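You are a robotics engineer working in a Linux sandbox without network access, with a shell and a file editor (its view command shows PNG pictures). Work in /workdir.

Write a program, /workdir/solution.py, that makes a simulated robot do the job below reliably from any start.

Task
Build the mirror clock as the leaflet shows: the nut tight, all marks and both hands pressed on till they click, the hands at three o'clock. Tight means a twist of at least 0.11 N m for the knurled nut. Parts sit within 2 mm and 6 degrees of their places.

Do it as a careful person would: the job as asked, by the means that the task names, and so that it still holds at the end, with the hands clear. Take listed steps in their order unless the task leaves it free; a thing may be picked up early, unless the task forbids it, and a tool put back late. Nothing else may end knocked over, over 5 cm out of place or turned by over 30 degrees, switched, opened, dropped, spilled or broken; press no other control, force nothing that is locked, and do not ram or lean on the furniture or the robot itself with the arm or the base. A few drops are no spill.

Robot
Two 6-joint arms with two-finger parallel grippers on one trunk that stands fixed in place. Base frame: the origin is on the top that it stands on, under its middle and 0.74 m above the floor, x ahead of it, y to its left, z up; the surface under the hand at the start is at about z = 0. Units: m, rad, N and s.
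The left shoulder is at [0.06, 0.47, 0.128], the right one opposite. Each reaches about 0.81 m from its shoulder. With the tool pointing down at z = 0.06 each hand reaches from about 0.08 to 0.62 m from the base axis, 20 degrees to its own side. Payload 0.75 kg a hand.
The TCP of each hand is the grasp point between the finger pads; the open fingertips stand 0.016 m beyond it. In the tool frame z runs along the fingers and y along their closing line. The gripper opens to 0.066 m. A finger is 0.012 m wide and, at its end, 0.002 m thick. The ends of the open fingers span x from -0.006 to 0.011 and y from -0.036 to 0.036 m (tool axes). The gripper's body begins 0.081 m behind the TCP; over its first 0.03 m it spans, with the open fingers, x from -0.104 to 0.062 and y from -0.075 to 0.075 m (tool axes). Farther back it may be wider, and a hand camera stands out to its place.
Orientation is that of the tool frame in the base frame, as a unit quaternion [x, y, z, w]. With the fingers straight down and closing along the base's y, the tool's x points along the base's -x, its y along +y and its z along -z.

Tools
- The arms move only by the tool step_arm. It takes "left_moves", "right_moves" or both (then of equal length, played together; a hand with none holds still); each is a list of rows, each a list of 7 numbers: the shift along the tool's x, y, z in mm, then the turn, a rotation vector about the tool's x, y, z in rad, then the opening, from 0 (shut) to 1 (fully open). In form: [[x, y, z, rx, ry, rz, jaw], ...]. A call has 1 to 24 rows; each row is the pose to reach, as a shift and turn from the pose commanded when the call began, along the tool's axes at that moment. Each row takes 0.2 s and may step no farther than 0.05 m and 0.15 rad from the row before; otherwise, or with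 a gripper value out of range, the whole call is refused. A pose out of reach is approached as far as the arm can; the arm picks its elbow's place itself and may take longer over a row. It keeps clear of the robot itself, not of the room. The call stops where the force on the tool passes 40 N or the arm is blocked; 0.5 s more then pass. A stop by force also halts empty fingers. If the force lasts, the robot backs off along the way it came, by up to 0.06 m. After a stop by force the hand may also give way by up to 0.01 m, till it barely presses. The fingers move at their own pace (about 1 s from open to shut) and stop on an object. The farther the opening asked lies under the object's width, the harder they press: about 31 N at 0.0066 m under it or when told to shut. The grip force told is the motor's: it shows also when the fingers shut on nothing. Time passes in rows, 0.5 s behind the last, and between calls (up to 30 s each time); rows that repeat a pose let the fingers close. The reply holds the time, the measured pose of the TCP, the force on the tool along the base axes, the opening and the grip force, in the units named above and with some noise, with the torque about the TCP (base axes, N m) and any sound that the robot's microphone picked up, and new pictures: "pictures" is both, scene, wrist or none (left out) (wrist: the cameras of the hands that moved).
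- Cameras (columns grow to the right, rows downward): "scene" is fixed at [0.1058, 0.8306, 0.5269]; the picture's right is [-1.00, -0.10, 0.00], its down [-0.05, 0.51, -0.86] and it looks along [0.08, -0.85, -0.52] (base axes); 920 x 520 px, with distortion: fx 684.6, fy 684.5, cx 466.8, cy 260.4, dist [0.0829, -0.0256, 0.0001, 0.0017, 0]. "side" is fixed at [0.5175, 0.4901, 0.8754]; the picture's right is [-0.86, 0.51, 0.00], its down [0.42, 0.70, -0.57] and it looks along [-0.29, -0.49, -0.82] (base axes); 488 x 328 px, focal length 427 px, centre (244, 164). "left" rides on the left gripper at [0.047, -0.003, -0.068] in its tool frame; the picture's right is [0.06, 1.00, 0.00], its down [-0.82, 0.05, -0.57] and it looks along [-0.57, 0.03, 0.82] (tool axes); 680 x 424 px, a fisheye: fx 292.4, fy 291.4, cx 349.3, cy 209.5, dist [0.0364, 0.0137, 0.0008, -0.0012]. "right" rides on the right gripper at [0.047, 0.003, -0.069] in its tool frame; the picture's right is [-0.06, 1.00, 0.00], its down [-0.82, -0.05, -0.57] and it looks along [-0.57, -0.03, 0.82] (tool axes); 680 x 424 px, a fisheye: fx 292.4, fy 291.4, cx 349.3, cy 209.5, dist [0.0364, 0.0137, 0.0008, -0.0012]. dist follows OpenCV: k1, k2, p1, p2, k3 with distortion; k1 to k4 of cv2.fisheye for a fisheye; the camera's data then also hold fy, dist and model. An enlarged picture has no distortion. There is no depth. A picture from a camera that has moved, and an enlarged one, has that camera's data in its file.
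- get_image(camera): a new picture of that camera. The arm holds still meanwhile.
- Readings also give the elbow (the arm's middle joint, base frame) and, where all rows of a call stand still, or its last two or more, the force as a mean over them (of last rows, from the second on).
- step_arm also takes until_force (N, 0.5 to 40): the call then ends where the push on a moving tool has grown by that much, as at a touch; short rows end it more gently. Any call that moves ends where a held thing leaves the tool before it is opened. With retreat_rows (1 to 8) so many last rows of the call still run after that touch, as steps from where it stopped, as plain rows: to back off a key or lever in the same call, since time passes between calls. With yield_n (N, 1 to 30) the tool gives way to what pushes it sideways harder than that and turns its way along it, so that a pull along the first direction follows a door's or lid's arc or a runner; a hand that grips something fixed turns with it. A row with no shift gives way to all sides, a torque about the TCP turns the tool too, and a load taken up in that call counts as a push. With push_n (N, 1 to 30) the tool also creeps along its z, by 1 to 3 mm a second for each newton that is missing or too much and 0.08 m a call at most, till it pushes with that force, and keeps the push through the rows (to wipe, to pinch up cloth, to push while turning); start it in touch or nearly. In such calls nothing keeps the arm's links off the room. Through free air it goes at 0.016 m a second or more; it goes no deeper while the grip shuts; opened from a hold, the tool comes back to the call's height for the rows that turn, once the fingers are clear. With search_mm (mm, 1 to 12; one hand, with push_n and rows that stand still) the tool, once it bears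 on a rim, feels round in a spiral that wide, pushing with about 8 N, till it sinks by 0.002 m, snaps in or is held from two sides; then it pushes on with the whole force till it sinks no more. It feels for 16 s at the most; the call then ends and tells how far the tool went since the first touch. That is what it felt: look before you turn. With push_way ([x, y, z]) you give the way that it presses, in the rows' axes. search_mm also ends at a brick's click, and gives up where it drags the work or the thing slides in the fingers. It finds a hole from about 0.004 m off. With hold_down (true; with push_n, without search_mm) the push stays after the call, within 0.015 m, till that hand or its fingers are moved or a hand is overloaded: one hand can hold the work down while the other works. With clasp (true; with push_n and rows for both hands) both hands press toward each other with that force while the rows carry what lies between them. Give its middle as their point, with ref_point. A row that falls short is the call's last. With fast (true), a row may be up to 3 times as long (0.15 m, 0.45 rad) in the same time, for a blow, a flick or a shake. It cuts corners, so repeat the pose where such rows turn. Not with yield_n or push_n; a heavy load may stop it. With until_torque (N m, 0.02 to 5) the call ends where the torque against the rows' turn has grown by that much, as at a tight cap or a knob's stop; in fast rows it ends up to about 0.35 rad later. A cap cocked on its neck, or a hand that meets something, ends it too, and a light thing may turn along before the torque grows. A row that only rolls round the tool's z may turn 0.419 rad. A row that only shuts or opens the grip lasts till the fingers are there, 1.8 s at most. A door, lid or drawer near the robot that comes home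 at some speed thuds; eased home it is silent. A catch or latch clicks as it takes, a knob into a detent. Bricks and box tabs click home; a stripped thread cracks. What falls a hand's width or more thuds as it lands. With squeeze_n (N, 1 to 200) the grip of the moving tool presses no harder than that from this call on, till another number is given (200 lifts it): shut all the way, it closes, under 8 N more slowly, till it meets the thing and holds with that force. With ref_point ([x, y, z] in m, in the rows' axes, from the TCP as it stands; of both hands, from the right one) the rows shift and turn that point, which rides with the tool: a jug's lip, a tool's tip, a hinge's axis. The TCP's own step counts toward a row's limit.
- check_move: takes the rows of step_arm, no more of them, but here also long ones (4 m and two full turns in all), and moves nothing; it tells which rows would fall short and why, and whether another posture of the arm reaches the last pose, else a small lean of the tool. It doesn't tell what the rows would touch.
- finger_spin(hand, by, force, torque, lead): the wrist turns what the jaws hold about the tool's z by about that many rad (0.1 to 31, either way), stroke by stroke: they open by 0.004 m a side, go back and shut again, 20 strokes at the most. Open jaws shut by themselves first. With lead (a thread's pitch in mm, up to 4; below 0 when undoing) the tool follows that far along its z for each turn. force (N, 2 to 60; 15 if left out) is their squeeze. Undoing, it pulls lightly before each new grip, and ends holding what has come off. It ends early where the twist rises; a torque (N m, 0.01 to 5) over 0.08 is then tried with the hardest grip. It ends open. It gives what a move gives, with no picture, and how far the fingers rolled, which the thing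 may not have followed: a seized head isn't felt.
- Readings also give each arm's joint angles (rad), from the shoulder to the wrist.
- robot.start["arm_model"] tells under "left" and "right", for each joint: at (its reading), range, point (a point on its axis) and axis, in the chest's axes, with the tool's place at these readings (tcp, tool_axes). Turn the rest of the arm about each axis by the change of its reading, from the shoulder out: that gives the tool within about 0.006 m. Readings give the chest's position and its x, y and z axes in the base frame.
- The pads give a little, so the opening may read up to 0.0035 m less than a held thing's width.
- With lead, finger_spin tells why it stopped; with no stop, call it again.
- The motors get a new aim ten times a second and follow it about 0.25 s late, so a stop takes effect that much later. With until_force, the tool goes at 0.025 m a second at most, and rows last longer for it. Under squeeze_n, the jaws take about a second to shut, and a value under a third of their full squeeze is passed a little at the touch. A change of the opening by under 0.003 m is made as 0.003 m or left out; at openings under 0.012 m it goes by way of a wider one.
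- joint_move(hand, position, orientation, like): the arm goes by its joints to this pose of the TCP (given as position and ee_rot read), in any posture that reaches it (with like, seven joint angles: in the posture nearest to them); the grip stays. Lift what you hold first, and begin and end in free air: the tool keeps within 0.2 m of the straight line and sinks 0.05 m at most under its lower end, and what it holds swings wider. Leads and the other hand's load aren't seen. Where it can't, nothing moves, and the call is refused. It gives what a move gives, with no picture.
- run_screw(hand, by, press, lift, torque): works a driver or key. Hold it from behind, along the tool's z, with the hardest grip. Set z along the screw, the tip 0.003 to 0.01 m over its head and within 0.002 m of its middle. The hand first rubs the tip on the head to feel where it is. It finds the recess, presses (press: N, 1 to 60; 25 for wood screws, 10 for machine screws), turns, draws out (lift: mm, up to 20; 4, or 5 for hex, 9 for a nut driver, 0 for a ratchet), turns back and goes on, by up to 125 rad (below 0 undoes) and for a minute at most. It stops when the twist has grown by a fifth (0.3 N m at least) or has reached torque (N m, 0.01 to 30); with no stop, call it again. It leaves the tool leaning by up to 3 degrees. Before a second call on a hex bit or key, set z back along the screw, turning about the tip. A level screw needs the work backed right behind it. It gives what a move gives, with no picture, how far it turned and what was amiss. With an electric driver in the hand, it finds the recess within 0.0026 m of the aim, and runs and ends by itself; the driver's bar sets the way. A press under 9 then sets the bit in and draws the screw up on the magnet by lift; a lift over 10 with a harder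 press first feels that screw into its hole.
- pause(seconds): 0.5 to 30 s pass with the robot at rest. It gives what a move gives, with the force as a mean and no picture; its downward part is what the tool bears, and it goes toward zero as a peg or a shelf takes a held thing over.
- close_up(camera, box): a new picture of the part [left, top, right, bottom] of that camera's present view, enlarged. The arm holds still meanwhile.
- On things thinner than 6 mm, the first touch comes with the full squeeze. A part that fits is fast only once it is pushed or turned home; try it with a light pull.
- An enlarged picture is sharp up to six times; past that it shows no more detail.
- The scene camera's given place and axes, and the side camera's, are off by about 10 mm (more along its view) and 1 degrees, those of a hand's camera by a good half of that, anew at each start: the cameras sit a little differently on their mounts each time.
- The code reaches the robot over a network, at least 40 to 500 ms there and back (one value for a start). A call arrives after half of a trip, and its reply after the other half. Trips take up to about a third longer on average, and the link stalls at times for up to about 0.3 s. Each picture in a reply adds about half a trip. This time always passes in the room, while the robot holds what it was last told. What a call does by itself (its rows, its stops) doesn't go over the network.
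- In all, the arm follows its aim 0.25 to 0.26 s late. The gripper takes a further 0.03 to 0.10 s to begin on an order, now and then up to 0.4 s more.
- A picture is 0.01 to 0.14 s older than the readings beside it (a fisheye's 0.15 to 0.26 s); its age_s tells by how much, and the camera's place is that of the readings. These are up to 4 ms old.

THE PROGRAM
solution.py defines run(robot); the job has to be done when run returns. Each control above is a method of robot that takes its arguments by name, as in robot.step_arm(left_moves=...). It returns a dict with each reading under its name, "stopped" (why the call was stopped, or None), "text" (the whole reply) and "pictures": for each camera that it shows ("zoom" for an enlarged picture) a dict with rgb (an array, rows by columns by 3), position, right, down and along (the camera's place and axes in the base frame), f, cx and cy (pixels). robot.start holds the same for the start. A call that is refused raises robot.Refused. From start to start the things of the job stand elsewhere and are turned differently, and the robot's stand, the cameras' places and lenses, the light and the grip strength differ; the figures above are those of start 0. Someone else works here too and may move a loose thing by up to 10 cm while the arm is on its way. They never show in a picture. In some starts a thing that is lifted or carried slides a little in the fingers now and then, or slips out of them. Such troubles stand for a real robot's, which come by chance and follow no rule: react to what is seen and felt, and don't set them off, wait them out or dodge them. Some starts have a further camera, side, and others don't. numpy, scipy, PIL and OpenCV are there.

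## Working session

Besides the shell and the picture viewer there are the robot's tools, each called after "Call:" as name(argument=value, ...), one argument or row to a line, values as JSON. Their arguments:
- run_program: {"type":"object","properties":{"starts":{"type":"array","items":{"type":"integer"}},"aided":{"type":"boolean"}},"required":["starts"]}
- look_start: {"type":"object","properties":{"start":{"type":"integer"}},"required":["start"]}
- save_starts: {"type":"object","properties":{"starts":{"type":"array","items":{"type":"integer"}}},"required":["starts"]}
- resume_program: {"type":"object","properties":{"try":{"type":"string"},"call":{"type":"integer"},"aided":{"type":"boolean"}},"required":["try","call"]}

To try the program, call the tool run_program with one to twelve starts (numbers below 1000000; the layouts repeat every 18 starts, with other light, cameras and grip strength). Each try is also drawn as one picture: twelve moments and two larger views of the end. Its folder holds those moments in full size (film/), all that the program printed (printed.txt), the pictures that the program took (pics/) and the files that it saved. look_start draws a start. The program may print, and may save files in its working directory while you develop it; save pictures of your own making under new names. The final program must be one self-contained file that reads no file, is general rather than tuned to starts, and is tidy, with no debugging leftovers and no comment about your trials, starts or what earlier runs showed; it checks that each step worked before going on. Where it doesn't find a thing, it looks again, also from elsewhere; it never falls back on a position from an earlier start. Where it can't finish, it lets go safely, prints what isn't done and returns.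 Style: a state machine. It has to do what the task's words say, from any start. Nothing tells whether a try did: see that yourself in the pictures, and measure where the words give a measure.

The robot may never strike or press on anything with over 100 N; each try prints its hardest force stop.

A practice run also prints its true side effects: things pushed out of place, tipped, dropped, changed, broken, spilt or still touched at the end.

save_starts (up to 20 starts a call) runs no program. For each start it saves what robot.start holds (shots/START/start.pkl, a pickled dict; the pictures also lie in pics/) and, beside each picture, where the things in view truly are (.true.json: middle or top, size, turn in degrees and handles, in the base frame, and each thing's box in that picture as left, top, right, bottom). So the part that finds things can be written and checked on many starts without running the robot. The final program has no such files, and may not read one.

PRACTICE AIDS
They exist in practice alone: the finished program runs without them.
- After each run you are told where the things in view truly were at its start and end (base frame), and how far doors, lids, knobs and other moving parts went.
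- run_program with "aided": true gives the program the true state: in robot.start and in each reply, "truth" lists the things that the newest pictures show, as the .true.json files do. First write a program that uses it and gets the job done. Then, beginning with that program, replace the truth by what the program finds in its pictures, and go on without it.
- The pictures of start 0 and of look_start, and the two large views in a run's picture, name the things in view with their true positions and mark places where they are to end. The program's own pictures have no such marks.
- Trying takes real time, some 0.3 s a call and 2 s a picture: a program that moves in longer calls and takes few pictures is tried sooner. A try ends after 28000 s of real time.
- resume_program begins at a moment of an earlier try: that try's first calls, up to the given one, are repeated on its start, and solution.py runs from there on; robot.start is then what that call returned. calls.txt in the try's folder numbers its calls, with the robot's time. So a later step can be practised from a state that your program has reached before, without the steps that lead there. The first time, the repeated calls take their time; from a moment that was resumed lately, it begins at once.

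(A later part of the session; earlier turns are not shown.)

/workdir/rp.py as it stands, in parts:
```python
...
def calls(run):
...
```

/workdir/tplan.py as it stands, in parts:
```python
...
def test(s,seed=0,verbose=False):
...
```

```bash
cd /workdir
for s in 18 19 20 21 22 23 25 26 29 31 32 34; do echo $s $(grep '^==' runs/013_start$s/log.txt | tail -1) $(stat -c %y runs/013_start$s/log.txt | cut -c12-19); done
for s in 18 19 23; do echo; echo "--- $s"; grep -n -m1 -B9 -A8 '^!! \(pick\|look\)' runs/013_start$s/log.txt | cut -c1-330; done
```

```text
18 == finish l red mark at 6 t267 call159 w767 03:32:04
19 == finish l green mark at 8 t534 call375 w1625 03:46:18
20 == finish r yellow mark at 5 t600 call458 w1976 03:53:17
21 == finish r minute hand t940 call634 w3024 04:09:42
22 == finish r minute hand t1052 call679 w3278 04:14:26
23 == finish l green mark at 10 t512 call326 w1468 03:44:51
25 == set_down l red mark at 6 t312 call235 w1220 03:40:54
26 == finish l green mark at 8 t741 call546 w2393 03:59:40
29 == finish r yellow mark at 5 t498 call384 w1600 03:47:04
31 == finish l t627 call279 w1446 03:43:55
32 == finish l red mark at 3 t300 call223 w1008 03:36:05
34 == finish l red mark at 6 t391 call255 w1247 03:40:36

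--- 18
211-== look l red mark at 6 t196 call118 w630 at [153.6, 358.8, 14.0]
212-  [119 step_ l t200 w636 n15]  [144.9 360.8  82.2] F [-0.3, -0.6, 2.9] w 0.0659 0.2  
213-  [120 get_image pic37]
214-glance r1[154,361] o1[375,245] g1[271,215] things 15
215-  [121 close_up pic38]
216-recognise red mark s0.89 [155.1, 360.9, 1.0] t0.1 y73.8
217-== pick l red mark at 6 t200 call121 w642
218-  grasp l c0.2 [155.1, 360.9, 9.0] t0.0 y-16.2 head0.57 w0.02 held [0.0, 0.0, -8.0] t0.1 y90.0
219-  [122 step_ l t204 w646 n7]  [144.7 360.3  80.3] F [-1.0, 1.8, 0.2] w 0.0659 0.0  ["left hand out of reach, approached as far as the arm can: row 5 (row 5: the arm would meet the robot's body; short by 0.002 m and 0.105 rad)"]
220:!! pick Trouble('the left arm did not get there')
221-== recover l red mark at 6 t204 call122 w646
222-  [123 step_ l t205 w649 n1]  [144.7 360.3  80.3] F [-1.1, 1.9, -0.2] w 0.0659 0.0  
223-  [124 step_ l t206 w651 n3]  [142.8 360.9 104. ] F [-2.2, -1.9, -4.0] w 0.0659 0.0  
224-  [125 step_ l t209 w658 n10]  [139.2 360.6 141.7] F [-1.8, 4.9, -4.2] w 0.0049 0.1  
225-!! recover Trouble('the left arm did not get there')
226-== recover l red mark at 6 t209 call125 w658
227-  [126 step_ l t210 w661 n1]  [139.1 360.3 141.9] F [-1.0, 2.7, -3.9] w 0.0178 0.1  
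228-  [127 step_ l t212 w664 n3]  [138.2 362.7 165.8] F [1.2, 0.1, -5.7] w 0.0178 0.1  

--- 19
621-== look l green mark at 8 t424 call322 w1410 at [75.6, 324.9, 14.0]
622-  [323 step_ l t428 w1418 n15]  [ 74.  340.8  81.5] F [1.9, -0.9, 3.9] w 0.0659 0.1  
623-  [324 get_image pic67]
624-glance o1[291,339] g1[76,325] things 10
625-  [325 close_up pic68]
626-recognise green mark s0.89 [80.0, 324.5, 6.9] t35.2 y3.5
627-== pick l green mark at 8 t428 call325 w1424
628-  grasp l c6.2 [74.3, 324.7, 12.9] t17.5 y174.1 head-1.77 w0.022 held [-3.7, 0.0, -7.5] t17.9 y-170.0
629-  [326 step_ l t430 w1429 n15]  [ 71.3 339.2  79.5] F [0.8, 4.7, -2.9] w 0.0659 0.1  ["left hand out of reach, approached as far as the arm can: row 4 (row 4: the arm would meet the robot's body; short by 0.001 m and 0.07 rad)"]
630:!! pick Trouble('the left arm did not get there')
631-== recover l green mark at 8 t430 call326 w1429
632-  [327 step_ l t431 w1431 n1]  [ 71.4 339.   79.6] F [1.0, 2.2, -3.3] w 0.0659 0.1  
633-  [328 step_ l t434 w1435 n10]  [ 68.4 344.   98.7] F [3.6, -3.8, 1.4] w 0.0659 0.2  ["left hand out of reach, approached as far as the arm can: row 8 (row 8: the arm would meet the robot's body; short by 0.002 m and 0.07 rad)"]
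634-  [329 step_ l t435 w1439 n21]  [ 68.2 345.   97.8] F [0.9, -0.4, 1.3] w 0.0035 0.0  ["left hand out of reach, approached as far as the arm can: row 1 (row 1: the arm would meet the robot's body; short by 0.001 m and 0.122 rad)"]
635-!! recover Trouble('the left arm did not get there')
636-== recover l green mark at 8 t435 call329 w1439
637-  [330 step_ l t436 w1441 n1]  [ 68.2 344.9  98.3] F [0.7, -3.1, 1.2] w 0.0165 0.0  
638-  [331 step_ l t438 w1444 n11]  [ 69.3 344.5  92.3] F [3.0, -1.7, 3.0] w 0.0165 0.0  ["left hand out of reach, approached as far as the arm can: row 4 (row 4: the arm would meet the robot's body; short by 0.002 m and 0.105 rad)"]

--- 23
517-recognise green mark s0.86 [164.5, 360.8, 4.0] t29.9 y-3.3
518-== pick l green mark at 10 t400 call272 w1260
519-  grasp l c3.7 [158.9, 361.0, 11.0] t9.1 y-11.9 head0.63 w0.022 held [4.8, 0.0, -7.5] t23.4 y10.0
520-  [273 step_ l t403 w1265 n8]  [153.  350.8  79. ] F [3.1, 2.5, 3.9] w 0.0659 0.1  
521-  [274 get_image pic57]
522-  [275 close_up pic58]
523-measure green mark s0.98 [165.3, 361.3, 4.4] t29.8 y-5.0 guess-off [0.9, 0.6, -0.1, -13.0, 1.2, -25.7]
524-  grasp l c3.6 [160.2, 361.5, 10.9] t11.7 y175.4 head-2.40 w0.022 held [-3.8, 0.0, -7.4] t18.2 y-180.0
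525-  [276 step_ l t408 w1276 n24]  [151.6 351.2  68.5] F [-1.2, 5.0, -2.0] w 0.0349 0.1  ["left hand out of reach, approached as far as the arm can: row 12 (row 12: the arm would meet the robot's body; short by 0.0 m and 0.052 rad)"]
526:!! pick Refused('row 1 steps farther than a row can; nothing moved')
527-== recover l green mark at 10 t408 call277 w1277
528-  [278 step_ l t409 w1279 n1]  [151.3 350.7  68.8] F [-0.7, -0.3, -4.0] w 0.0479 0.1  
529-  [279 step_ l t412 w1284 n11]  [154.5 354.5 116. ] F [-0.6, -1.0, -5.5] w 0.0479 0.1  
530-  [280 step_ l t417 w1292 n22]  [152.4 363.7 167.6] F [-2.9, 3.4, -4.5] w 0.0043 0.0  
531-!! recover Trouble('the left arm did not get there')
532-== recover l green mark at 10 t417 call280 w1292
533-  [281 step_ l t418 w1294 n1]  [152.4 363.7 167.8] F [-2.1, -0.5, -4.2] w 0.0173 0.0  
534-  [282 step_ l t421 w1298 n11]  [139.2 374.3 213.5] F [0.7, 0.8, -2.7] w 0.0173 0.1  
```

```bash
cd /workdir && cat > lg.sh <<'EOF'
#!/bin/bash
# lg.sh RUN PATTERN NTH BEFORE AFTER : log excerpt
f=/workdir/runs/$1/log.txt; n=$(grep -n -- "$2" $f | sed -n "${3:-1}p" | cut -d: -f1)
sed -n "$((n-${4:-10})),$((n+${5:-5}))p" $f | sed -e 's/ w[0-9]* n/ n/; s/step_ //; s/, /,/g; s/  */ /g' | cut -c1-${6:-200}
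EOF
chmod +x lg.sh; ./lg.sh 013_start20 '^!! insert' 1 52 40
```

```text
 [38 close_up pic18]
recognise red mark s0.89 [171.5,-242.2,8.2] t0.1 y57.0
== pick r red mark at 3 t61 call38 w210
 grasp r c0.0 [171.5,-242.2,16.2] t0.0 y57.0 head-0.12 w0.02 held [-0.0,0.0,-8.0] t0.1 y-0.0
 [39 r t63 n4] [ 168.3 -242.2 51.8] F [-0.1,0.0,4.3] w 0.0326 0.1 
 [40 r t64 n2] [ 168.1 -242.6 45. ] F [2.1,5.2,-0.6] w 0.0326 0.0 
 [41 r t65 n2] [ 167.6 -242.5 45.5] F [-1.4,-7.2,-0.3] w 0.0326 0.1 
 settled off [0.1,0.0,1.3,1.6,-1.4,-5.1]
 [42 r t66 n2] [ 167.6 -243. 33.2] F [1.4,0.8,3.6] w 0.0326 0.1 
 settled off [-0.1,-0.4,-0.0,-1.3,-2.0,-0.6]
 [43 r t67 n1] [ 166.6 -242.6 32.9] F [0.0,1.6,3.3] w 0.0188 32.4 
 [44 r t68 n3] [ 166. -242.7 53.5] F [-0.2,0.0,-5.3] w 0.0188 31.9 
== carry r red mark at 3 t68 call44 w232
seating [264.3,-109.8,38.7] t0.1 y45.0
 [45 r t71 n10] [ 260. -108.9 73. ] F [-1.0,0.1,3.2] w 0.0188 32.0 
 [46 get_image pic19]
dial [264.1,-12.1,33.0] t0.3 y0.1
 [47 close_up pic20]
measure red mark s0.88 [262.9,-107.1,46.9] t0.3 y45.1 guess-off [-0.2,0.1,-0.3,-5.4,3.6,-8.7]
held [0.4,0.1,-7.9] t0.4 y-0.5
seating [264.0,-109.5,36.2] t0.3 y45.6
== insert r red mark at 3 t71 call47 w248
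 [48 r t72 n2] [ 261.7 -111.4 62.6] F [3.9,4.9,0.5] w 0.0188 32.3 
 settled off [0.3,-0.3,-0.1,5.8,-23.1,1.8]
 [49 r t73 n2] [ 261.4 -110.9 58.1] F [3.8,5.3,3.8] w 0.0188 31.6 
 [50 r t74 n3] [ 261.2 -111.1 58. ] F [-2.8,-3.7,7.8] w 0.0188 32.0 
 bear 3 off [-0.5,-0.3,4.2,0.7,-7.7,4.5]
 [51 r t76 n3] [ 261.2 -111.1 58. ] F [-3.6,-3.8,5.8] w 0.0188 32.2 
 bear 1 off [-0.5,-0.3,4.2,-0.2,-5.8,6.2]
 [52 r t78 n10] [ 261.3 -110.9 58.1] F [-0.5,-1.4,8.3] w 0.0188 32.0 
 [53 r t79 n3] [ 261.5 -110.8 58. ] F [1.2,1.7,11.0] w 0.0188 32.1 
 bear 3 off [-0.2,0.0,4.2,0.7,-3.2,6.2]
 [54 r t80 n3] [ 261.7 -110.9 58. ] F [-0.7,-1.1,7.5] w 0.0188 32.3 
 bear 1 off [0.0,-0.1,4.2,1.6,-5.1,3.6]
 [55 r t83 n10] [ 261.5 -110.7 58.1] F [2.4,2.8,8.1] w 0.0188 32.6 
 [56 r t84 n3] [ 261.5 -110.8 58. ] F [1.4,2.0,9.0] w 0.0188 32.2 
 bear 3 off [-0.3,0.0,4.1,1.6,-0.6,1.7]
 [57 r t85 n3] [ 261.7 -110.9 58. ] F [-1.1,-1.4,7.7] w 0.0188 32.2 
 bear 1 off [-0.0,-0.1,4.1,0.7,-3.2,-0.1]
 [58 r t88 n10] [ 261.4 -110.9 58.1] F [-1.5,-3.3,8.1] w 0.0188 31.6 
 [59 r t89 n3] [ 261.5 -111. 58. ] F [-2.0,-1.9,8.1] w 0.0188 32.6 
 bear 3 off [-0.2,-0.2,4.1,0.5,-3.3,6.1]
 [60 r t90 n3] [ 261.7 -111.1 58. ] F [-0.6,-0.5,7.4] w 0.0188 32.1 
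 bear 1 off [0.0,-0.3,4.1,0.6,-3.3,4.2]
 [61 r t93 n10] [ 261.6 -110.7 58.1] F [2.5,3.2,9.5] w 0.0188 32.1 
 [62 r t94 n3] [ 261.7 -110.8 58. ] F [1.5,1.9,9.6] w 0.0188 32.0 
 bear 3 off [-0.1,0.0,4.1,1.6,-0.6,1.7]
 [63 r t95 n3] [ 261.8 -110.8 58. ] F [-0.9,-1.7,7.5] w 0.0188 32.2 
 bear 1 off [0.1,0.0,4.1,0.7,-3.2,1.6]
 [64 r t98 n10] [ 261.6 -111. 58.1] F [-1.2,-3.6,7.0] w 0.0188 32.3 
 [65 r t99 n3] [ 261.8 -111.1 58. ] F [1.6,3.5,10.3] w 0.0188 32.4 
 bear 3 off [0.0,-0.3,4.1,0.7,1.2,-0.3]
!! insert Trouble('the part does not go in')
== recover r red mark at 3 t99 call65 w362
 [66 r t100 n3] [ 261.6 -111.9 75.4] F [1.2,-0.2,-6.1] w 0.0188 31.9 
== carry r red mark at 3 t100 call66 w366
seating [264.0,-109.5,36.2] t0.3 y45.6
 [67 r t101 n1] [ 262.9 -109.9 73.3] F [0.5,0.8,2.7] w 0.0188 32.3 
 [68 get_image pic21]
dial [263.9,-13.2,36.1] t0.1 y-0.2
 [69 close_up pic22]
measure red mark s0.88 [266.0,-107.7,47.9] t0.3 y45.0 guess-off [0.3,0.0,0.1,-1.0,0.6,-1.9]
held [0.7,0.1,-7.8] t0.5 y-0.6
seating [263.2,-110.9,38.6] t0.6 y45.4
== insert r red mark at 3 t101 call69 w373
 [70 r t102 n2] [ 260.9 -113.1 64. ] F [2.7,3.5,1.5] w 0.0188 31.9 
 settled off [0.1,-0.9,-1.2,2.8,-3.3,-0.0]
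 [71 r t103 n2] [ 260.6 -112.5 59.8] F [3.2,5.7,1.3] w 0.0188 32.0 
 [72 r t104 n3] [ 260.4 -113.3 58.1] F [-3.3,-4.8,5.1] w 0.0188 31.7 
 bear 3 off [-0.5,-1.1,1.9,3.8,-0.4,5.3]
 [73 r t106 n3] [ 260.5 -113.3 57.9] F [-1.8,-3.0,12.7] w 0.0188 31.7 
 bear 6 off [-0.4,-1.0,1.7,3.9,-0.4,5.4]
 [74 r t107 n3] [ 260.6 -112.7 57.1] F [-2.3,-4.1,13.6] w 0.0188 32.6 ['heard: snap']
 bear 9 off [-0.2,-0.5,0.9,-1.5,-2.8,5.3]
 [75 r t108 n3] [ 260.5 -112.7 57.1] F [-3.0,-4.1,-1.8] w 0.0188 32.2 
 bear 0 off [-0.1,-0.0,-0.0,0.0,-0.0,-1.8]
 [76 r t109 n1] [ 261.3 -111.9 57.1] F [2.0,2.0,-0.1] w 0.0318 0.1 
 [77 r t110 n3] [ 259.4 -113.4 71.7] F [0.4,-0.1,-5.7] w 0.0318 0.0 
== check r red mark at 3 t110 call77 w405
== choose r red mark at 3 t110 call77 w405
 grasp l c77.6 [275.7,-186.4,14.7] t34.4 y-90.0 head-0.32 w0.02 held [-6.8,0.0,-5.9] t34.4 y90.0
 grasp r c0.5 [275.7,-183.7,14.0] t5.7 y90.0 head0.65 w0.02 held [-1.2,0.0,-7.9] t5.7 y-90.0
== look r red mark at 12 t110 call77 w405 at [275.7,-184.1,14.0]
 [78 r t112 n6] [ 264.9 -193. 82.8] F [0.8,0.4,3.3] w 0.0658 0.0 
 [79 get_image pic23]
glance r1[51,76] r1[277,-184] g1[177,-164] y2[322,-267] things 16
 [80 close_up pic24]
recognise red mark s0.89 [276.5,-184.0,7.5] t0.1 y6.1
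== pick r red mark at 12 t112 call80 w414
 grasp r c0.5 [276.4,-183.6,15.5] t5.7 y96.1 head0.75 w0.02 held [-1.2,0.0,-7.9] t5.7 y-90.0
 [81 r t115 n8] [ 271.6 -198.3 79.7] F [5.1,7.6,-0.3] w 0.0658 0.1 
 [82 get_image pic25]
 [83 close_up pic26]
```

```bash
cd /workdir && cat > t38.py <<'EOF'
import rp,re,numpy as np
C=rp.calls('013_start20'); print({k:(v if k!='pictures' else list(v['right'].keys())) for k,v in C[46][2].items()})
print(C[45][2]['text'][-300:])
for s in (18,19,20,21,22,23,25,26,29,31,32,34):
    run=f'013_start{s}'; C=rp.calls(run); L=open(f'runs/{run}/log.txt').read().split('\n')
    ages=[list(c[2]['pictures'].values())[0].get('age_s') for c in C if c[0]=='get_image']; za=[list(c[2]['pictures'].values())[0].get('age_s') for c in C if c[0]=='close_up']
    dt=[b[2]['time_s']-a[2]['time_s']-0.2*len(b[1].get('left_moves',b[1].get('right_moves'))) for a,b in zip(C[1:],C[2:]) if a[0]==b[0]=='step_arm']
    z=[float(m.group(1)) for l in L for m in [re.match(r'dial \[.*, (.*)\] t',l)] if m]
    print(s,'age',np.percentile(ages,[0,50,100]),'zoomage',np.percentile(za,[0,100]) if za and za[0] is not None else None,'gap',np.round(np.percentile(dt,[5,25]),2),'dialz',z[:14],[l for l in L if l.startswith('cal ')][-1][:28])
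EOF
python3 t38.py
```

```text
{'stopped': None, 'text': 'taken', 'taken': '', 'pictures': ['position', 'right', 'down', 'along', 'f', 'cx', 'cy', 'fy', 'dist', 'model', 'age_s', 'file']}
88
right_gripper_force: 32.0
right_joint angles: [1.042, 0.295, 0.0, 1.707, 0.051, 1.161, 0.232]
right_elbow: [0.133, -0.3451, 0.398]
right joints allow a turn about the tool's z of: [2.793, -3.142]
chest position: [0.0001, 0.0, 0.1282]
chest axes: [[1.0, 0.0, 0.0], [0.0, 1.0, 0.0], [0.0, 0.0, 1.0]]
18 age [0.154 0.175 0.195] zoomage [0.157 0.186] gap [0.9 0.9] dialz [36.7, 36.7, 37.2] cal max 2.3 views [4, 5] dia
19 age [0.155 0.176 0.193] zoomage [0.157 0.197] gap [-1.75  0.6 ] dialz [36.4, 36.6, 35.8, 36.7, 35.6, 36.5, 36.6, 35.2, 36.8, 35.9, 36.1] cal max 3.3 views [5, 5] dia
20 age [0.179 0.205 0.236] zoomage [0.18  0.238] gap [0.5 0.5] dialz [33.0, 36.1, 31.6, 35.2, 38.7, 37.3, 37.6, 35.9, 27.9, 35.7, 34.6, 29.9, 36.2, 28.7] cal max 7.4 views [5, 5] dia
21 age [0.156 0.187 0.23 ] zoomage [0.157 0.229] gap [0.7 0.7] dialz [36.5, 36.8, 36.0, 36.0, 35.9, 36.7, 36.2, 35.8, 36.4, 36.5, 36.8, 36.8, 36.4, 36.5] cal max 3.1 views [5, 5] dia
22 age [0.193 0.223 0.251] zoomage [0.192 0.251] gap [0.7 0.8] dialz [37.0, 37.0, 37.0, 37.0, 36.8, 37.0, 36.5, 37.3, 37.6, 35.4, 35.7, 36.2, 36.8, 36.2] cal max 5.3 views [5, 5] dia
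23 age [0.172 0.189 0.208] zoomage [0.172 0.208] gap [-2.45  0.7 ] dialz [35.8, 37.6, 37.9, 37.5, 35.9, 36.1, 37.9, 37.7, 36.9] cal max 4.1 views [4, 5] dia
25 age [0.151 0.178 0.217] zoomage [0.151 0.219] gap [0.5 0.6] dialz [32.6, 36.0, 35.0, 34.5, 32.9, 41.7, 48.3, 56.6, 68.4] cal max 2.3 views [5, 5] dia
26 age [0.182 0.212 0.242] zoomage [0.177 0.243] gap [0.6 0.6] dialz [33.0, 36.4, 31.4, 36.8, 34.8, 34.2, 36.4, 34.1, 36.2, 35.1, 37.1, 35.4, 34.7, 36.3] cal max 4.1 views [4, 5] dia
29 age [0.16  0.221 0.244] zoomage [0.163 0.247] gap [0.5 0.6] dialz [33.4, 36.0, 33.3, 38.7, 35.3, 37.7, 31.5, 34.8, 33.0, 35.4, 34.2, 39.8, 39.9, 32.8] cal max 3.7 views [5, 5] dia
31 age [0.213  0.2385 0.262 ] zoomage None gap [0.9 0.9] dialz [] cal max 20.3 views [5, 4] di
32 age [0.189 0.215 0.234] zoomage [0.193 0.234] gap [0.6 0.6] dialz [32.6, 41.8, 51.7, 61.5, 71.6, 80.9, 92.8, 36.8, 31.8, 36.4, 36.6, 36.1, 36.4, 32.8] cal max 3.2 views [4, 5] dia
34 age [0.222 0.241 0.26 ] zoomage [0.231 0.257] gap [-0.73  0.5 ] dialz [26.2, 32.8, 35.0, 24.3, 26.9, 28.2, 33.4, 29.3, 31.9] cal max 7.7 views [5, 5] dia
```

```bash
cd /workdir && ./lg.sh 013_start32 '^!! insert' 1 50 16 | grep -v '^ bear 1\| n10\]'; echo; grep -n 'heard' runs/013_start32/log.txt runs/013_start25/log.txt | cut -c1-170;  ./lg.sh 013_start25 '^!! insert' 2 46 10 | grep -v '^ bear 1\| n10\]\|n3\]'
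```

```text
 [55 r t82 n4] [ 323.6 -133.2 50.2] F [1.9,0.3,3.3] w 0.0327 0.1 
 [56 r t83 n2] [ 321.8 -133.9 43.8] F [3.3,5.1,0.3] w 0.0327 0.1 
 settled off [-0.2,-0.5,-0.3,14.4,-6.7,-2.4]
 [57 r t84 n2] [ 321.7 -134. 32. ] F [-5.7,-8.9,1.0] w 0.0327 0.0 
 settled off [-0.4,-0.8,-1.2,1.2,2.5,-2.7]
 [58 r t85 n1] [ 322.2 -133.8 31.9] F [-4.6,-7.0,0.4] w 0.0189 32.8 
 [59 r t86 n3] [ 321.3 -134.8 48.4] F [-0.7,-0.6,-5.3] w 0.0189 32.7 
== carry r red mark at 3 t86 call59 w275
seating [313.1,-57.3,37.8] t0.2 y45.1
 [60 r t89 n11] [313.5 -60.2 69.4] F [1.9,0.9,3.5] w 0.0189 32.9 
 [61 get_image pic25]
dial [312.7,39.7,32.6] t0.1 y0.1
 [62 close_up pic26]
measure red mark s0.86 [314.0,-57.8,45.6] t0.7 y-44.9 guess-off [-0.0,0.4,-1.4,-12.4,4.3,-3.7]
held [1.0,0.0,-8.1] t0.5 y-90.2
seating [312.0,-58.1,35.6] t0.6 y45.3
== insert r red mark at 3 t89 call62 w295
 [63 r t91 n2] [310.7 -60.2 59.1] F [4.5,7.7,2.5] w 0.0189 33.1 
 [64 r t92 n2] [311.5 -60.7 59.3] F [-0.7,-2.1,-1.1] w 0.0189 33.3 
 settled off [-0.4,-0.9,-0.6,3.1,10.7,0.4]
 [65 r t93 n2] [312.3 -59.3 55.6] F [5.2,8.3,4.3] w 0.0189 32.8 
 [66 r t94 n3] [311.9 -60.6 55.6] F [3.3,2.8,8.7] w 0.0189 33.1 
 bear 3 off [0.2,-0.8,4.6,8.3,-2.4,2.8]
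 [67 r t95 n3] [312. -60.5 55.7] F [-4.3,-7.0,3.4] w 0.0189 32.9 
 [69 r t99 n3] [312.1 -60. 54.5] F [2.8,5.2,10.1] w 0.0189 32.7 ['heard: snap']
 bear 3 off [0.4,-0.3,3.5,1.2,-0.8,2.9]
 [70 r t100 n3] [312.1 -60. 54.5] F [-3.7,-5.8,7.9] w 0.0189 33.4 
 bear 3 off [0.4,-0.3,3.5,1.2,-0.8,2.9]
 [71 r t101 n3] [312.1 -60. 54.5] F [-0.5,-1.4,7.9] w 0.0189 33.4 
 [73 r t105 n3] [312.1 -60. 54.4] F [2.8,5.6,10.8] w 0.0189 32.7 
 bear 3 off [0.4,-0.2,3.4,3.1,-0.1,2.8]
 [74 r t106 n3] [312.1 -60. 54.4] F [-1.8,-3.2,5.9] w 0.0189 32.9 
 [76 r t110 n3] [312. -60.1 54.4] F [2.8,3.7,9.2] w 0.0189 32.8 
 bear 3 off [0.2,-0.4,3.4,-0.3,2.9,2.9]
 [77 r t111 n3] [312. -60.1 54.4] F [-3.8,-7.0,5.5] w 0.0189 33.0 
 [79 r t115 n3] [312. -60.1 54.2] F [3.5,3.9,9.1] w 0.0189 33.1 
 bear 3 off [0.3,-0.4,3.2,0.5,1.0,2.9]
 [80 r t116 n3] [312. -60.1 54.2] F [3.0,4.7,7.1] w 0.0189 33.2 
 [82 r t120 n3] [311.9 -60.2 54. ] F [2.3,3.1,11.4] w 0.0189 32.7 
 bear 3 off [0.1,-0.5,3.0,-0.3,2.9,1.0]
!! insert Trouble('the part does not go in')
== recover r red mark at 3 t120 call82 w416
 [83 r t122 n4] [310.6 -63.6 64.1] F [0.5,1.0,-9.6] w 0.0189 33.0 
== carry r red mark at 3 t122 call83 w421
seating [312.0,-58.1,35.6] t0.6 y45.3
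 [84 r t122 n1] [312.3 -61.5 63.2] F [3.8,5.0,-3.5] w 0.0189 33.5 
 [85 get_image pic27]
dial [312.5,37.7,41.8] t2.6 y0.3
 [86 close_up pic28]
measure red mark s0.76 [314.6,-58.0,38.3] t1.0 y-44.3 guess-off [0.1,2.0,-1.4,24.8,-3.0,6.9]
held [3.0,-0.1,-9.5] t0.9 y-89.8
seating [310.9,-60.9,50.9] t3.4 y45.1
 [87 r t124 n3] [311.3 -63.6 81.7] F [-7.1,-12.6,-4.5] w 0.0189 33.2 
 [88 get_image pic29]
dial [311.2,33.8,51.7] t7.9 y0.1
 [89 close_up pic30]
measure red mark s0.77 [313.1,-61.5,56.1] t4.5 y-44.2 guess-off [0.0,-0.1,-0.6,-34.3,4.4,6.8]

runs/013_start32/log.txt:114:  [69 step_ r t99 w336 n3]  [312.1 -60.   54.5] F [2.8, 5.2, 10.1] w 0.0189 32.7  ['heard: snap']
runs/013_start25/log.txt:157:  [97 step_ r t137 w506 n3]  [ 253.4 -114.3   65.2] F [0.6, 1.8, 13.9] w 0.0108 0.1  ['heard: snap']
runs/013_start25/log.txt:221:  [129 step_ r t180 w694 n10]  [353.2 -18.6  56.3] F [5.0, 7.3, 9.5] w 0.0189 29.6  ['heard: snap']
runs/013_start25/log.txt:271:  [154 step_ l t214 w812 n3]  [264.6  83.2  54.2] F [1.8, -1.3, 10.5] w 0.0189 30.5  ['heard: snap']
runs/013_start25/log.txt:322:  [179 step_ l t246 w925 n3]  [167.1 -11.1  54.8] F [1.2, -5.1, 9.9] w 0.0189 30.2  ['heard: snap']
 [165 l t226 n2] [198. 318.8 50.1] F [0.1,-1.0,-4.5] w 0.0189 30.1 
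== carry l red mark at 6 t226 call165 w844
seating [162.2,-18.7,36.8] t0.2 y-47.5
 [166 l t230 n17] [171.2 -10.8 68.8] F [-0.4,-0.3,3.4] w 0.0189 30.2 
 [167 get_image pic37]
dial [258.2,-20.3,32.9] t0.1 y-2.5
 [168 close_up pic38]
measure red mark s0.93 [164.9,-15.3,44.9] t0.0 y42.2 guess-off [0.2,-0.4,-1.5,4.8,-2.3,3.3]
held [-1.4,0.2,-8.9] t0.3 y90.2
seating [162.1,-17.3,36.8] t0.4 y-47.6
== insert l red mark at 6 t230 call168 w859
 [169 l t232 n2] [167.7 -9.8 58.7] F [1.9,-6.5,1.3] w 0.0189 30.6 
 [170 l t233 n2] [167.2 -10.9 59.5] F [-1.8,6.2,-2.2] w 0.0189 29.9 
 settled off [-0.2,0.4,-0.6,-10.9,18.8,5.5]
 [171 l t234 n2] [167.3 -11.7 57.5] F [1.7,-5.6,4.2] w 0.0189 30.0 
 bear 3 off [-0.0,0.8,4.4,-1.6,-0.1,-5.2]
 bear 3 off [-0.0,0.8,4.4,-1.5,-0.2,-7.9]
 bear 3 off [-0.0,0.6,4.3,0.9,5.4,-3.6]
 bear 3 off [-0.1,0.4,3.5,1.1,0.9,-3.4]
 bear 3 off [-0.1,0.4,3.5,-0.7,1.7,-3.4]
 bear 3 off [-0.2,0.4,3.2,-1.8,4.3,-3.4]
 bear 3 off [-0.2,0.5,3.1,-0.7,1.7,-3.4]
 bear 3 off [-0.2,0.6,3.0,-2.6,2.4,-5.1]
!! insert Trouble('the part does not go in')
== recover l red mark at 6 t262 call189 w993
 [190 l t264 n4] [166.1 -8.3 64.4] F [0.8,-3.0,-9.4] w 0.0189 29.5 
== carry l red mark at 6 t264 call190 w998
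seating [162.1,-17.3,36.8] t0.4 y-47.6
 [191 l t264 n1] [166.3 -10.5 63.4] F [2.5,-10.8,-1.9] w 0.0189 29.8 
 [192 get_image pic39]
dial [257.3,-18.5,41.7] t2.6 y-2.3
 [193 close_up pic40]
measure red mark s0.78 [160.5,-15.4,40.2] t1.1 y42.3 guess-off [-0.2,-0.7,-0.0,2.7,16.5,-0.7]
held [-0.7,-0.0,-9.0] t0.9 y90.1
```

```bash
cd /workdir && wc -l src/*.py && cat src/a_geometry.py src/e_arm.py
```

```text
  196 src/a_geometry.py
  180 src/b_dial.py
   82 src/c_chain.py
  102 src/d_calibration.py
  213 src/e_arm.py
  321 src/f_parts.py
  198 src/g_plan.py
  606 src/h_job.py
 1898 total
from collections import Counter
from contextlib import suppress

import cv2
import numpy as np
from scipy.ndimage import gaussian_filter
from scipy.spatial.transform import Rotation

# ---------------------------------------------------------------- geometry

UP = np.array([0.0, 0.0, 1.0])
DOWN = np.diag([-1.0, 1.0, -1.0])
SMALL = np.repeat([0.001, 0.01], 3)  # a twist's natural units


def rot(vector):
    return cv2.Rodrigues(np.asarray(vector, float).reshape(3, 1))[0]


def rotvec(matrix):
    return Rotation.from_matrix(matrix).as_rotvec()


def rot_x(a):
    return rot([a, 0, 0])


def rot_y(a):
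    return rot([0, a, 0])


def rot_z(a):
    return rot([0, 0, a])


def norm(v):
    return float(np.linalg.norm(v))


def unit(v):
    v = np.asarray(v, float)
    return v / np.maximum(np.linalg.norm(v, axis=-1, keepdims=True), 1e-12)


def wrap(angle, period=2 * np.pi):
    return (angle + period / 2) % period - period / 2


def pose(R=np.eye(3), p=(0, 0, 0)):
    T = np.eye(4)
    T[:3, :3], T[:3, 3] = R, p
    return T


def inv(T):
    return np.linalg.inv(T)


def lifted(T, height):
    return pose(p=height * UP) @ T


def near(a, b, distance, angle):
    return norm(a[:3, 3] - b[:3, 3]) < distance and norm(rotvec(a[:3, :3].T @ b[:3, :3])) < angle


def apply(T, points):
    return np.asarray(points, float) @ T[:3, :3].T + T[:3, 3]


def twist(x):
    """The pose made of a shift x[:3] and a rotation vector x[3:]."""
    return pose(rot(x[3:6]), x[:3])


def untwist(T):
    return np.r_[T[:3, 3], rotvec(T[:3, :3])]


def turn_between(a, b):
    """The least rotation that takes direction a to direction b."""
    a, b = unit(a), unit(b)
    axis = np.cross(a, b)
    if norm(axis) < 1e-9:
        return np.eye(3) if a @ b > 0 else rot(np.pi * unit(np.cross(a, [0.6, 0.8, 0.01])))
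    return rot(unit(axis) * np.arctan2(norm(axis), a @ b))


def tilt_of(T):
    return float(np.arccos(np.clip(T[2, 2], -1, 1)))


def yaw_of(T):
    R = turn_between(T[:3, 2], UP) @ T[:3, :3]
    return float(np.arctan2(R[1, 0], R[0, 0]))


def ring(radius, z, count, phase=0.0):
    a = phase + np.arange(count) * 2 * np.pi / count
    return np.c_[radius * np.cos(a), radius * np.sin(a), np.full(count, z)]


def fit(misses, leash, x, rounds=4):
    """Robust least squares. Misses count less as they grow past 1; the leash counts in full.

    Both are functions of x, whose entries should be of the order of 1. Gives x, the misses and x's covariance.
    """
    x = np.array(x, float)
    steps = 1e-4 * np.eye(len(x))
    for _ in range(rounds):
        r, s = misses(x), leash(x)
        J = np.array([misses(x + d) - r for d in steps]).T / 1e-4
        K = np.array([leash(x + d) - s for d in steps]).T / 1e-4
        step = np.zeros(len(x))
        for k in range(4):
            left = r + J @ step
            width = max(1.0, 1.5 * float(np.median(np.abs(left)))) if len(r) else 1.0
            w = 1 / (width ** 2 + left ** 2)
            H = J.T @ (w[:, None] * J) + K.T @ K + 1e-9 * np.eye(len(x))
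            step = -np.linalg.solve(H, J.T @ (w * r) + K.T @ s)
        x += step
        if np.abs(step).max() < 2e-3:
            break
    return x, misses(x), np.linalg.inv(H)


def sample(image, pixels):
    """The image's values between pixels."""
    u = np.clip(pixels[..., 0], 0, image.shape[1] - 1.001)
    v = np.clip(pixels[..., 1], 0, image.shape[0] - 1.001)
    x, y = u.astype(int), v.astype(int)
    a, b = u - x, v - y
    if image.ndim == 3:
        a, b = a[..., None], b[..., None]
    return ((image[y, x] * (1 - a) + image[y, x + 1] * a) * (1 - b)
            + (image[y + 1, x] * (1 - a) + image[y + 1, x + 1] * a) * b)


class Picture:
    """A picture with its lens. `read` is the camera's pose as the robot reads it."""

    def __init__(self, data):
        self.rgb = np.ascontiguousarray(data['rgb'])
        self.height, self.width = self.rgb.shape[:2]
        self.f = np.array([data['f'], data.get('fy', data['f'])], float)
        self.c = np.array([data['cx'], data['cy']], float)
        self.fisheye = data.get('model') == 'fisheye'
        self.dist = np.asarray(data.get('dist', np.zeros(5)), float)
        u, _, vt = np.linalg.svd(np.c_[data['right'], data['down'], data['along']])
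        self.read = pose(u @ vt, data['position'])

    def project(self, points):
        """Pixels of points given in the camera's frame."""
        p = np.asarray(points, float)
        k = self.dist
        if self.fisheye:
            r = np.maximum(np.hypot(p[..., 0], p[..., 1]), 1e-12)
            t = np.minimum(np.arctan2(r, p[..., 2]), 1.7)
            s = t * t
            xy = p[..., :2] * (t * (1 + s * (k[0] + s * (k[1] + s * (k[2] + s * k[3])))) / r)[..., None]
        else:
            xy = p[..., :2] / np.maximum(p[..., 2:], 1e-4)
            if k.any():
                x, y = xy[..., 0], xy[..., 1]
                s = np.minimum(x * x + y * y, 1.5)
                g = 1 + s * (k[0] + s * (k[1] + s * k[4]))
                xy = np.stack([x * g + 2 * k[2] * x * y + k[3] * (s + 2 * x * x),
                               y * g + 2 * k[3] * x * y + k[2] * (s + 2 * y * y)], -1)
        return xy * self.f + self.c

    def rays(self, pixels):
        """Unit rays, in the camera's frame, through pixels."""
        xy = (np.asarray(pixels, float).reshape(-1, 2) - self.c) / self.f
        k = self.dist
        if self.fisheye:
            d = np.maximum(np.hypot(xy[:, 0], xy[:, 1]), 1e-12)
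            t = d.copy()
            for _ in range(8):
                s = t * t
                t = d / (1 + s * (k[0] + s * (k[1] + s * (k[2] + s * k[3]))))
            return np.c_[xy * (np.sin(t) / d)[:, None], np.cos(t)]
        if k.any():
            xy = cv2.undistortPoints(xy[:, None], np.eye(3), k)[:, 0]
        return unit(np.c_[xy, np.ones(len(xy))])

    def inside(self, pixels, margin=0.0):
        u, v = pixels[..., 0], pixels[..., 1]
        ok = (u >= margin) & (v >= margin) & (u <= self.width - 1 - margin) & (v <= self.height - 1 - margin)
        if self.fisheye:
            ok &= np.hypot(u - self.c[0], v - self.c[1]) < 1.16 * self.f[0] - margin
        return ok

    def on_plane(self, camera, pixels, z):
        """Where the rays through pixels meet the level z, for a camera at that pose."""
        d = self.rays(pixels) @ camera[:3, :3].T
        return camera[:3, 3] + d * ((z - camera[2, 3]) / np.minimum(d[:, 2], -1e-3))[:, None]


# ---------------------------------------------------------------- moving an arm

FULL_OPENING = 0.066
ROW_SHIFT, ROW_TURN = 0.045, 0.14
STIFFNESS = np.array([100, 265, 227, 20, 37, 20])  # of the joints, N m per rad


class Trouble(Exception):
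    """A step did not work."""


class Arm:
    """One arm. Poses are true poses of the hand frame, except `read` and `command`, which are in the robot's terms."""

    def __init__(self, robot, side):
        self.robot, self.side = robot, side
        self.sign = 1 if side == 'left' else -1
        self.chain = Chain(robot.start, side)
        self.errors = np.zeros(7)
        self.clicked = self.synced = False
        self.take(robot.start)
        self.command, self.opening = self.read, self.width
        self.mounts_read = []
        self.mount = self.seen_mount = self.nominal_mount = inv(self.read) @ Picture(robot.start['pictures'][side]).read
        self.mount_spread = np.diag(np.repeat([0.006, 0.007], 3) ** 2)
        self.learnt = np.zeros((3, 6))

    def take(self, reply):
        def value(name):
            return np.array(reply[f'{self.side}_{name}'], float)
        self.read = pose(Rotation.from_quat(value('ee_rot')).as_matrix(), value('position')) @ HAND
        self.q = value('joint angles')[JOINTS]
        self.width, self.stopped = float(value('width')), reply.get('stopped')
        self.clicked |= 'snap' in str(reply.get('heard'))
        self.picture = None

    def find_mount(self):
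        """Finds how the camera truly sits on the hand, where the open fingers show well enough."""
        self.sync()
        if self.width < FULL_OPENING - 0.002:
            self.grip(FULL_OPENING)
        picture = self.photo()
        found = fit_mount(picture, self.nominal_mount, self.width)
        if found is not None:
            self.seen_mount, self.mount_spread = found
            self.mount = self.seen_mount

    def joint_errors(self, q, errors):
        span = np.linalg.norm(self.chain.forward(q)[..., :2, 3] - self.chain.shoulder[:2], axis=-1)
        return errors[:6] + errors[6] * (span - 0.4)[..., None] * np.eye(6)[1]

    def correction(self, q, errors):
        """The move that takes a pose as read, in posture q, to the true pose."""
        return self.chain.forward(q + self.joint_errors(q, errors)) @ np.linalg.inv(self.chain.forward(q))

    @property
    def hand(self):
        return self.correction(self.q, self.errors) @ self.read

    def camera(self, picture):
        """The true pose of the camera for a picture just taken."""
        return self.correction(self.q, self.errors) @ picture.read @ inv(self.nominal_mount) @ self.mount

    def posture(self, goal):
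        """The joint readings at which the hand truly is at the goal, or None where it cannot be."""
        q = self.chain.solve(goal)
        if q is None:
            return None
        q = q - self.joint_errors(q, self.errors)
        return q if (q > self.chain.range[:, 0] + 0.05).all() and (q < self.chain.range[:, 1] - 0.05).all() else None

    def rows(self, commands, openings):
        before = inv(self.command @ inv(HAND))
        return [[*map(float, untwist(before @ T @ inv(HAND)) * [1000, 1000, 1000, 1, 1, 1]), float(opening / FULL_OPENING)]
                for T, opening in zip(commands, openings)]

    def play(self, commands, opening=None, **options):
        """Sends poses, given in the robot's terms, as rows."""
        self.opening = self.opening if opening is None else opening
        for first in range(0, len(commands), 24):
            part = commands[first:first + 24]
            options[self.side + '_moves'] = self.rows(part, [self.opening] * len(part))
            self.take(self.robot.step_arm(**options))
            self.command = part[-1]
            if self.stopped:
                self.command, self.synced = self.read, False
                if 'until_torque' in options:
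                    return
                raise Trouble(f'the {self.side} arm was stopped ({self.stopped})')

    def sync(self):
        """Makes the command known again, as it is not at the start or after a stop."""
        if not self.synced:
            command = self.chain.forward(self.q - self.lag(self.q, np.zeros(6)))
            tool = command @ inv(HAND)
            self.take(self.robot.joint_move(hand=self.side, position=tool[:3, 3].tolist(),
                                            orientation=Rotation.from_matrix(tool[:3, :3]).as_quat().tolist(),
                                            like=np.insert(self.q, 2, 0.0).tolist()))
            self.command, self.synced = command, True

    def grip(self, opening):
        self.play([self.command], min(opening, FULL_OPENING))

    def photo(self):
        """A picture from the hand's camera; its place is also the newest reading of the hand's."""
        picture = Picture(self.robot.get_image(camera=self.side)['pictures'][self.side])
        if self.picture is None:
            self.mounts_read.append(untwist(inv(self.read) @ picture.read))
            self.nominal_mount = twist(np.mean(self.mounts_read, 0))
        self.picture, self.read = picture, picture.read @ inv(self.nominal_mount)
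        return picture

    def zoom(self, point, half):
        """An enlarged picture of what lies within `half` of the point."""
        whole = self.picture or self.photo()
        point = apply(inv(self.camera(whole)), point)
        reach = min(half * whole.f[0] / norm(point), whole.height / 2 - 2)
        middle = np.clip(whole.project(point), reach + 1, [whole.width - 1 - reach, whole.height - 1 - reach])
        box = [int(x) for x in (*(middle - reach), *(middle + reach))]
        return Picture(self.robot.close_up(camera=self.side, box=box)['pictures']['zoom'])

    def way(self, first, last, shift=ROW_SHIFT):
        """Poses one row apart that lead from one command to another."""
        count = 1
        while True:
            poses = [first] + [self.chain.between(first, last, (k + 1) / count) for k in range(count)]
            steps = np.array([untwist(HAND @ inv(a) @ b @ inv(HAND)) for a, b in zip(poses, poses[1:])])
            need = max(np.linalg.norm(steps[:, :3], axis=1).max() / shift, np.linalg.norm(steps[:, 3:], axis=1).max() / ROW_TURN)
            if need <= 1:
                return poses[1:]
            count = max(count + 1, int(count * need))

    def lag(self, q, way):
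        """How far the joints end from their command in posture q, after a slow move in the given directions."""
        span = self.chain.span(self.chain.forward(q)[:3, 3])
        sag = np.array([0, 0.040 * span, 0.008, 0, 0.001, 0])
        friction = np.array([0.0042, 0.025 * span, 0.008, 0.002, 0.003, 0.0055])
        learnt = np.where(way > 0, self.learnt[0], np.where(way < 0, self.learnt[1], self.learnt[:2].mean(0)))
        return sag - way * friction + learnt

    def go(self, goal, opening=None, via=(), shift=ROW_SHIFT, **options):
        """Moves by way of the given poses to the goal, to within a few millimetres."""
        commands, before = [self.command], self.q
        for T in [*via, goal]:
            q = self.posture(T)
            if q is None:
                raise Trouble('a pose is out of reach')
            way = np.clip((q - before) / 0.03, -1, 1)
            commands += self.way(commands[-1], self.chain.forward(q - self.lag(q, 0.7 * way)), shift)
            before = q
        self.play(commands[1:], opening, **options)

    def step_joints(self, change, rows=2, **options):
        """A small move of the joints, with their friction allowed for."""
        way = np.sign(change) * (np.abs(change) > 0.0004)
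        before, now = self.q, self.chain.solve(self.command, self.q)
        expected = self.lag(before + change, way)
        aim = before + change - expected
        aim = np.where(way * (aim - now) < np.abs(change) * np.abs(way), now + change, aim)
        aim = np.where((way == 0) & (np.arange(6) > 2), now, aim)
        poses = list(self.chain.forward(np.linspace(now, aim, rows + 1)[1:]))
        self.play(poses, **options)
        moved = way * (self.q - before) > 0.002
        for k, direction in enumerate((1, -1)):
            self.learnt[k] += 0.4 * (moved & (way == direction)) * np.clip(self.q - aim - expected, -0.006, 0.006)

    def miss(self, goal, hand=None):
        hand = self.hand if hand is None else hand
        return np.r_[goal[:3, 3] - hand[:3, 3], rotvec(goal[:3, :3] @ hand[:3, :3].T)]

    def correct(self, miss, coarse, **options):
        """One correction. Unless it is coarse, the shoulder and waist stand still and the wrist leans a little."""
        J = self.chain.jacobian(self.q)[1]
        change = np.zeros(6)
        if coarse:
            change = np.linalg.solve(J, miss)
        else:
            free = [2, 3, 4, 5] if abs(miss[2]) > 0.001 else [3, 4, 5]
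            weights = np.array([1, 1, 1, 0.003, 0.003, 0.1])
            change[free] = np.linalg.lstsq(weights[:, None] * J[:, free], weights * miss, rcond=None)[0]
        self.step_joints(change, rows=max(2, int(norm(miss[:3]) / 0.008) + 1), **options)

    def settle(self, goal, across, up, attempts=5):
        """Corrects till the hand is that near to the goal, across and in height."""
        for _ in range(attempts):
            miss = self.miss(goal)
            if norm(miss[:2]) < across and abs(miss[2]) < up and norm(miss[3:]) < 0.03:
                return
            self.correct(miss, norm(miss[:2]) > 0.004 or norm(miss[3:5]) > 0.025)

    def bear(self, goal, force, rows=3, **options):
        """Keeps the hand over the goal, at the height it has, and bears down with about that force."""
        q = self.posture(pose(goal[:3, :3], [*goal[:2, 3], self.hand[2, 3]]))
        give = -force * self.chain.jacobian(q)[1][2] / STIFFNESS
        aim = q + give - self.lag(q, np.sign(give) * (np.abs(give) > 0.001))
        now = self.chain.solve(self.command, self.q)
        self.play(list(self.chain.forward(np.linspace(now, aim, rows + 1)[1:])), **options)

    def wiggle(self, radius):
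        """Circles the fingertips and rocks them about their axis, by the wrist alone."""
        q = self.chain.solve(self.command, self.q)
        turns = 0.9 * np.arange(10)
        sizes = (radius / 0.2 + 0.003) * np.array([0.5, *[1] * 8, 0])
        changes = sizes[:, None] * np.c_[np.zeros((10, 3)), np.cos(turns), np.sin(turns), 3 * np.sin(1.7 * turns)]
        self.play(list(self.chain.forward(q + changes)))

    def roll(self, angle, step, **options):
        """Turns the hand about its axis by the last joint alone; counterclockwise is above 0."""
        q = self.chain.solve(self.command, self.q)
        angles = np.linspace(0, angle, int(abs(angle) / step) + 2)[1:] * np.sign(self.chain.axes[5, 2])
        self.play(list(self.chain.forward(q + angles[:, None] * np.eye(6)[5])), **options)
```

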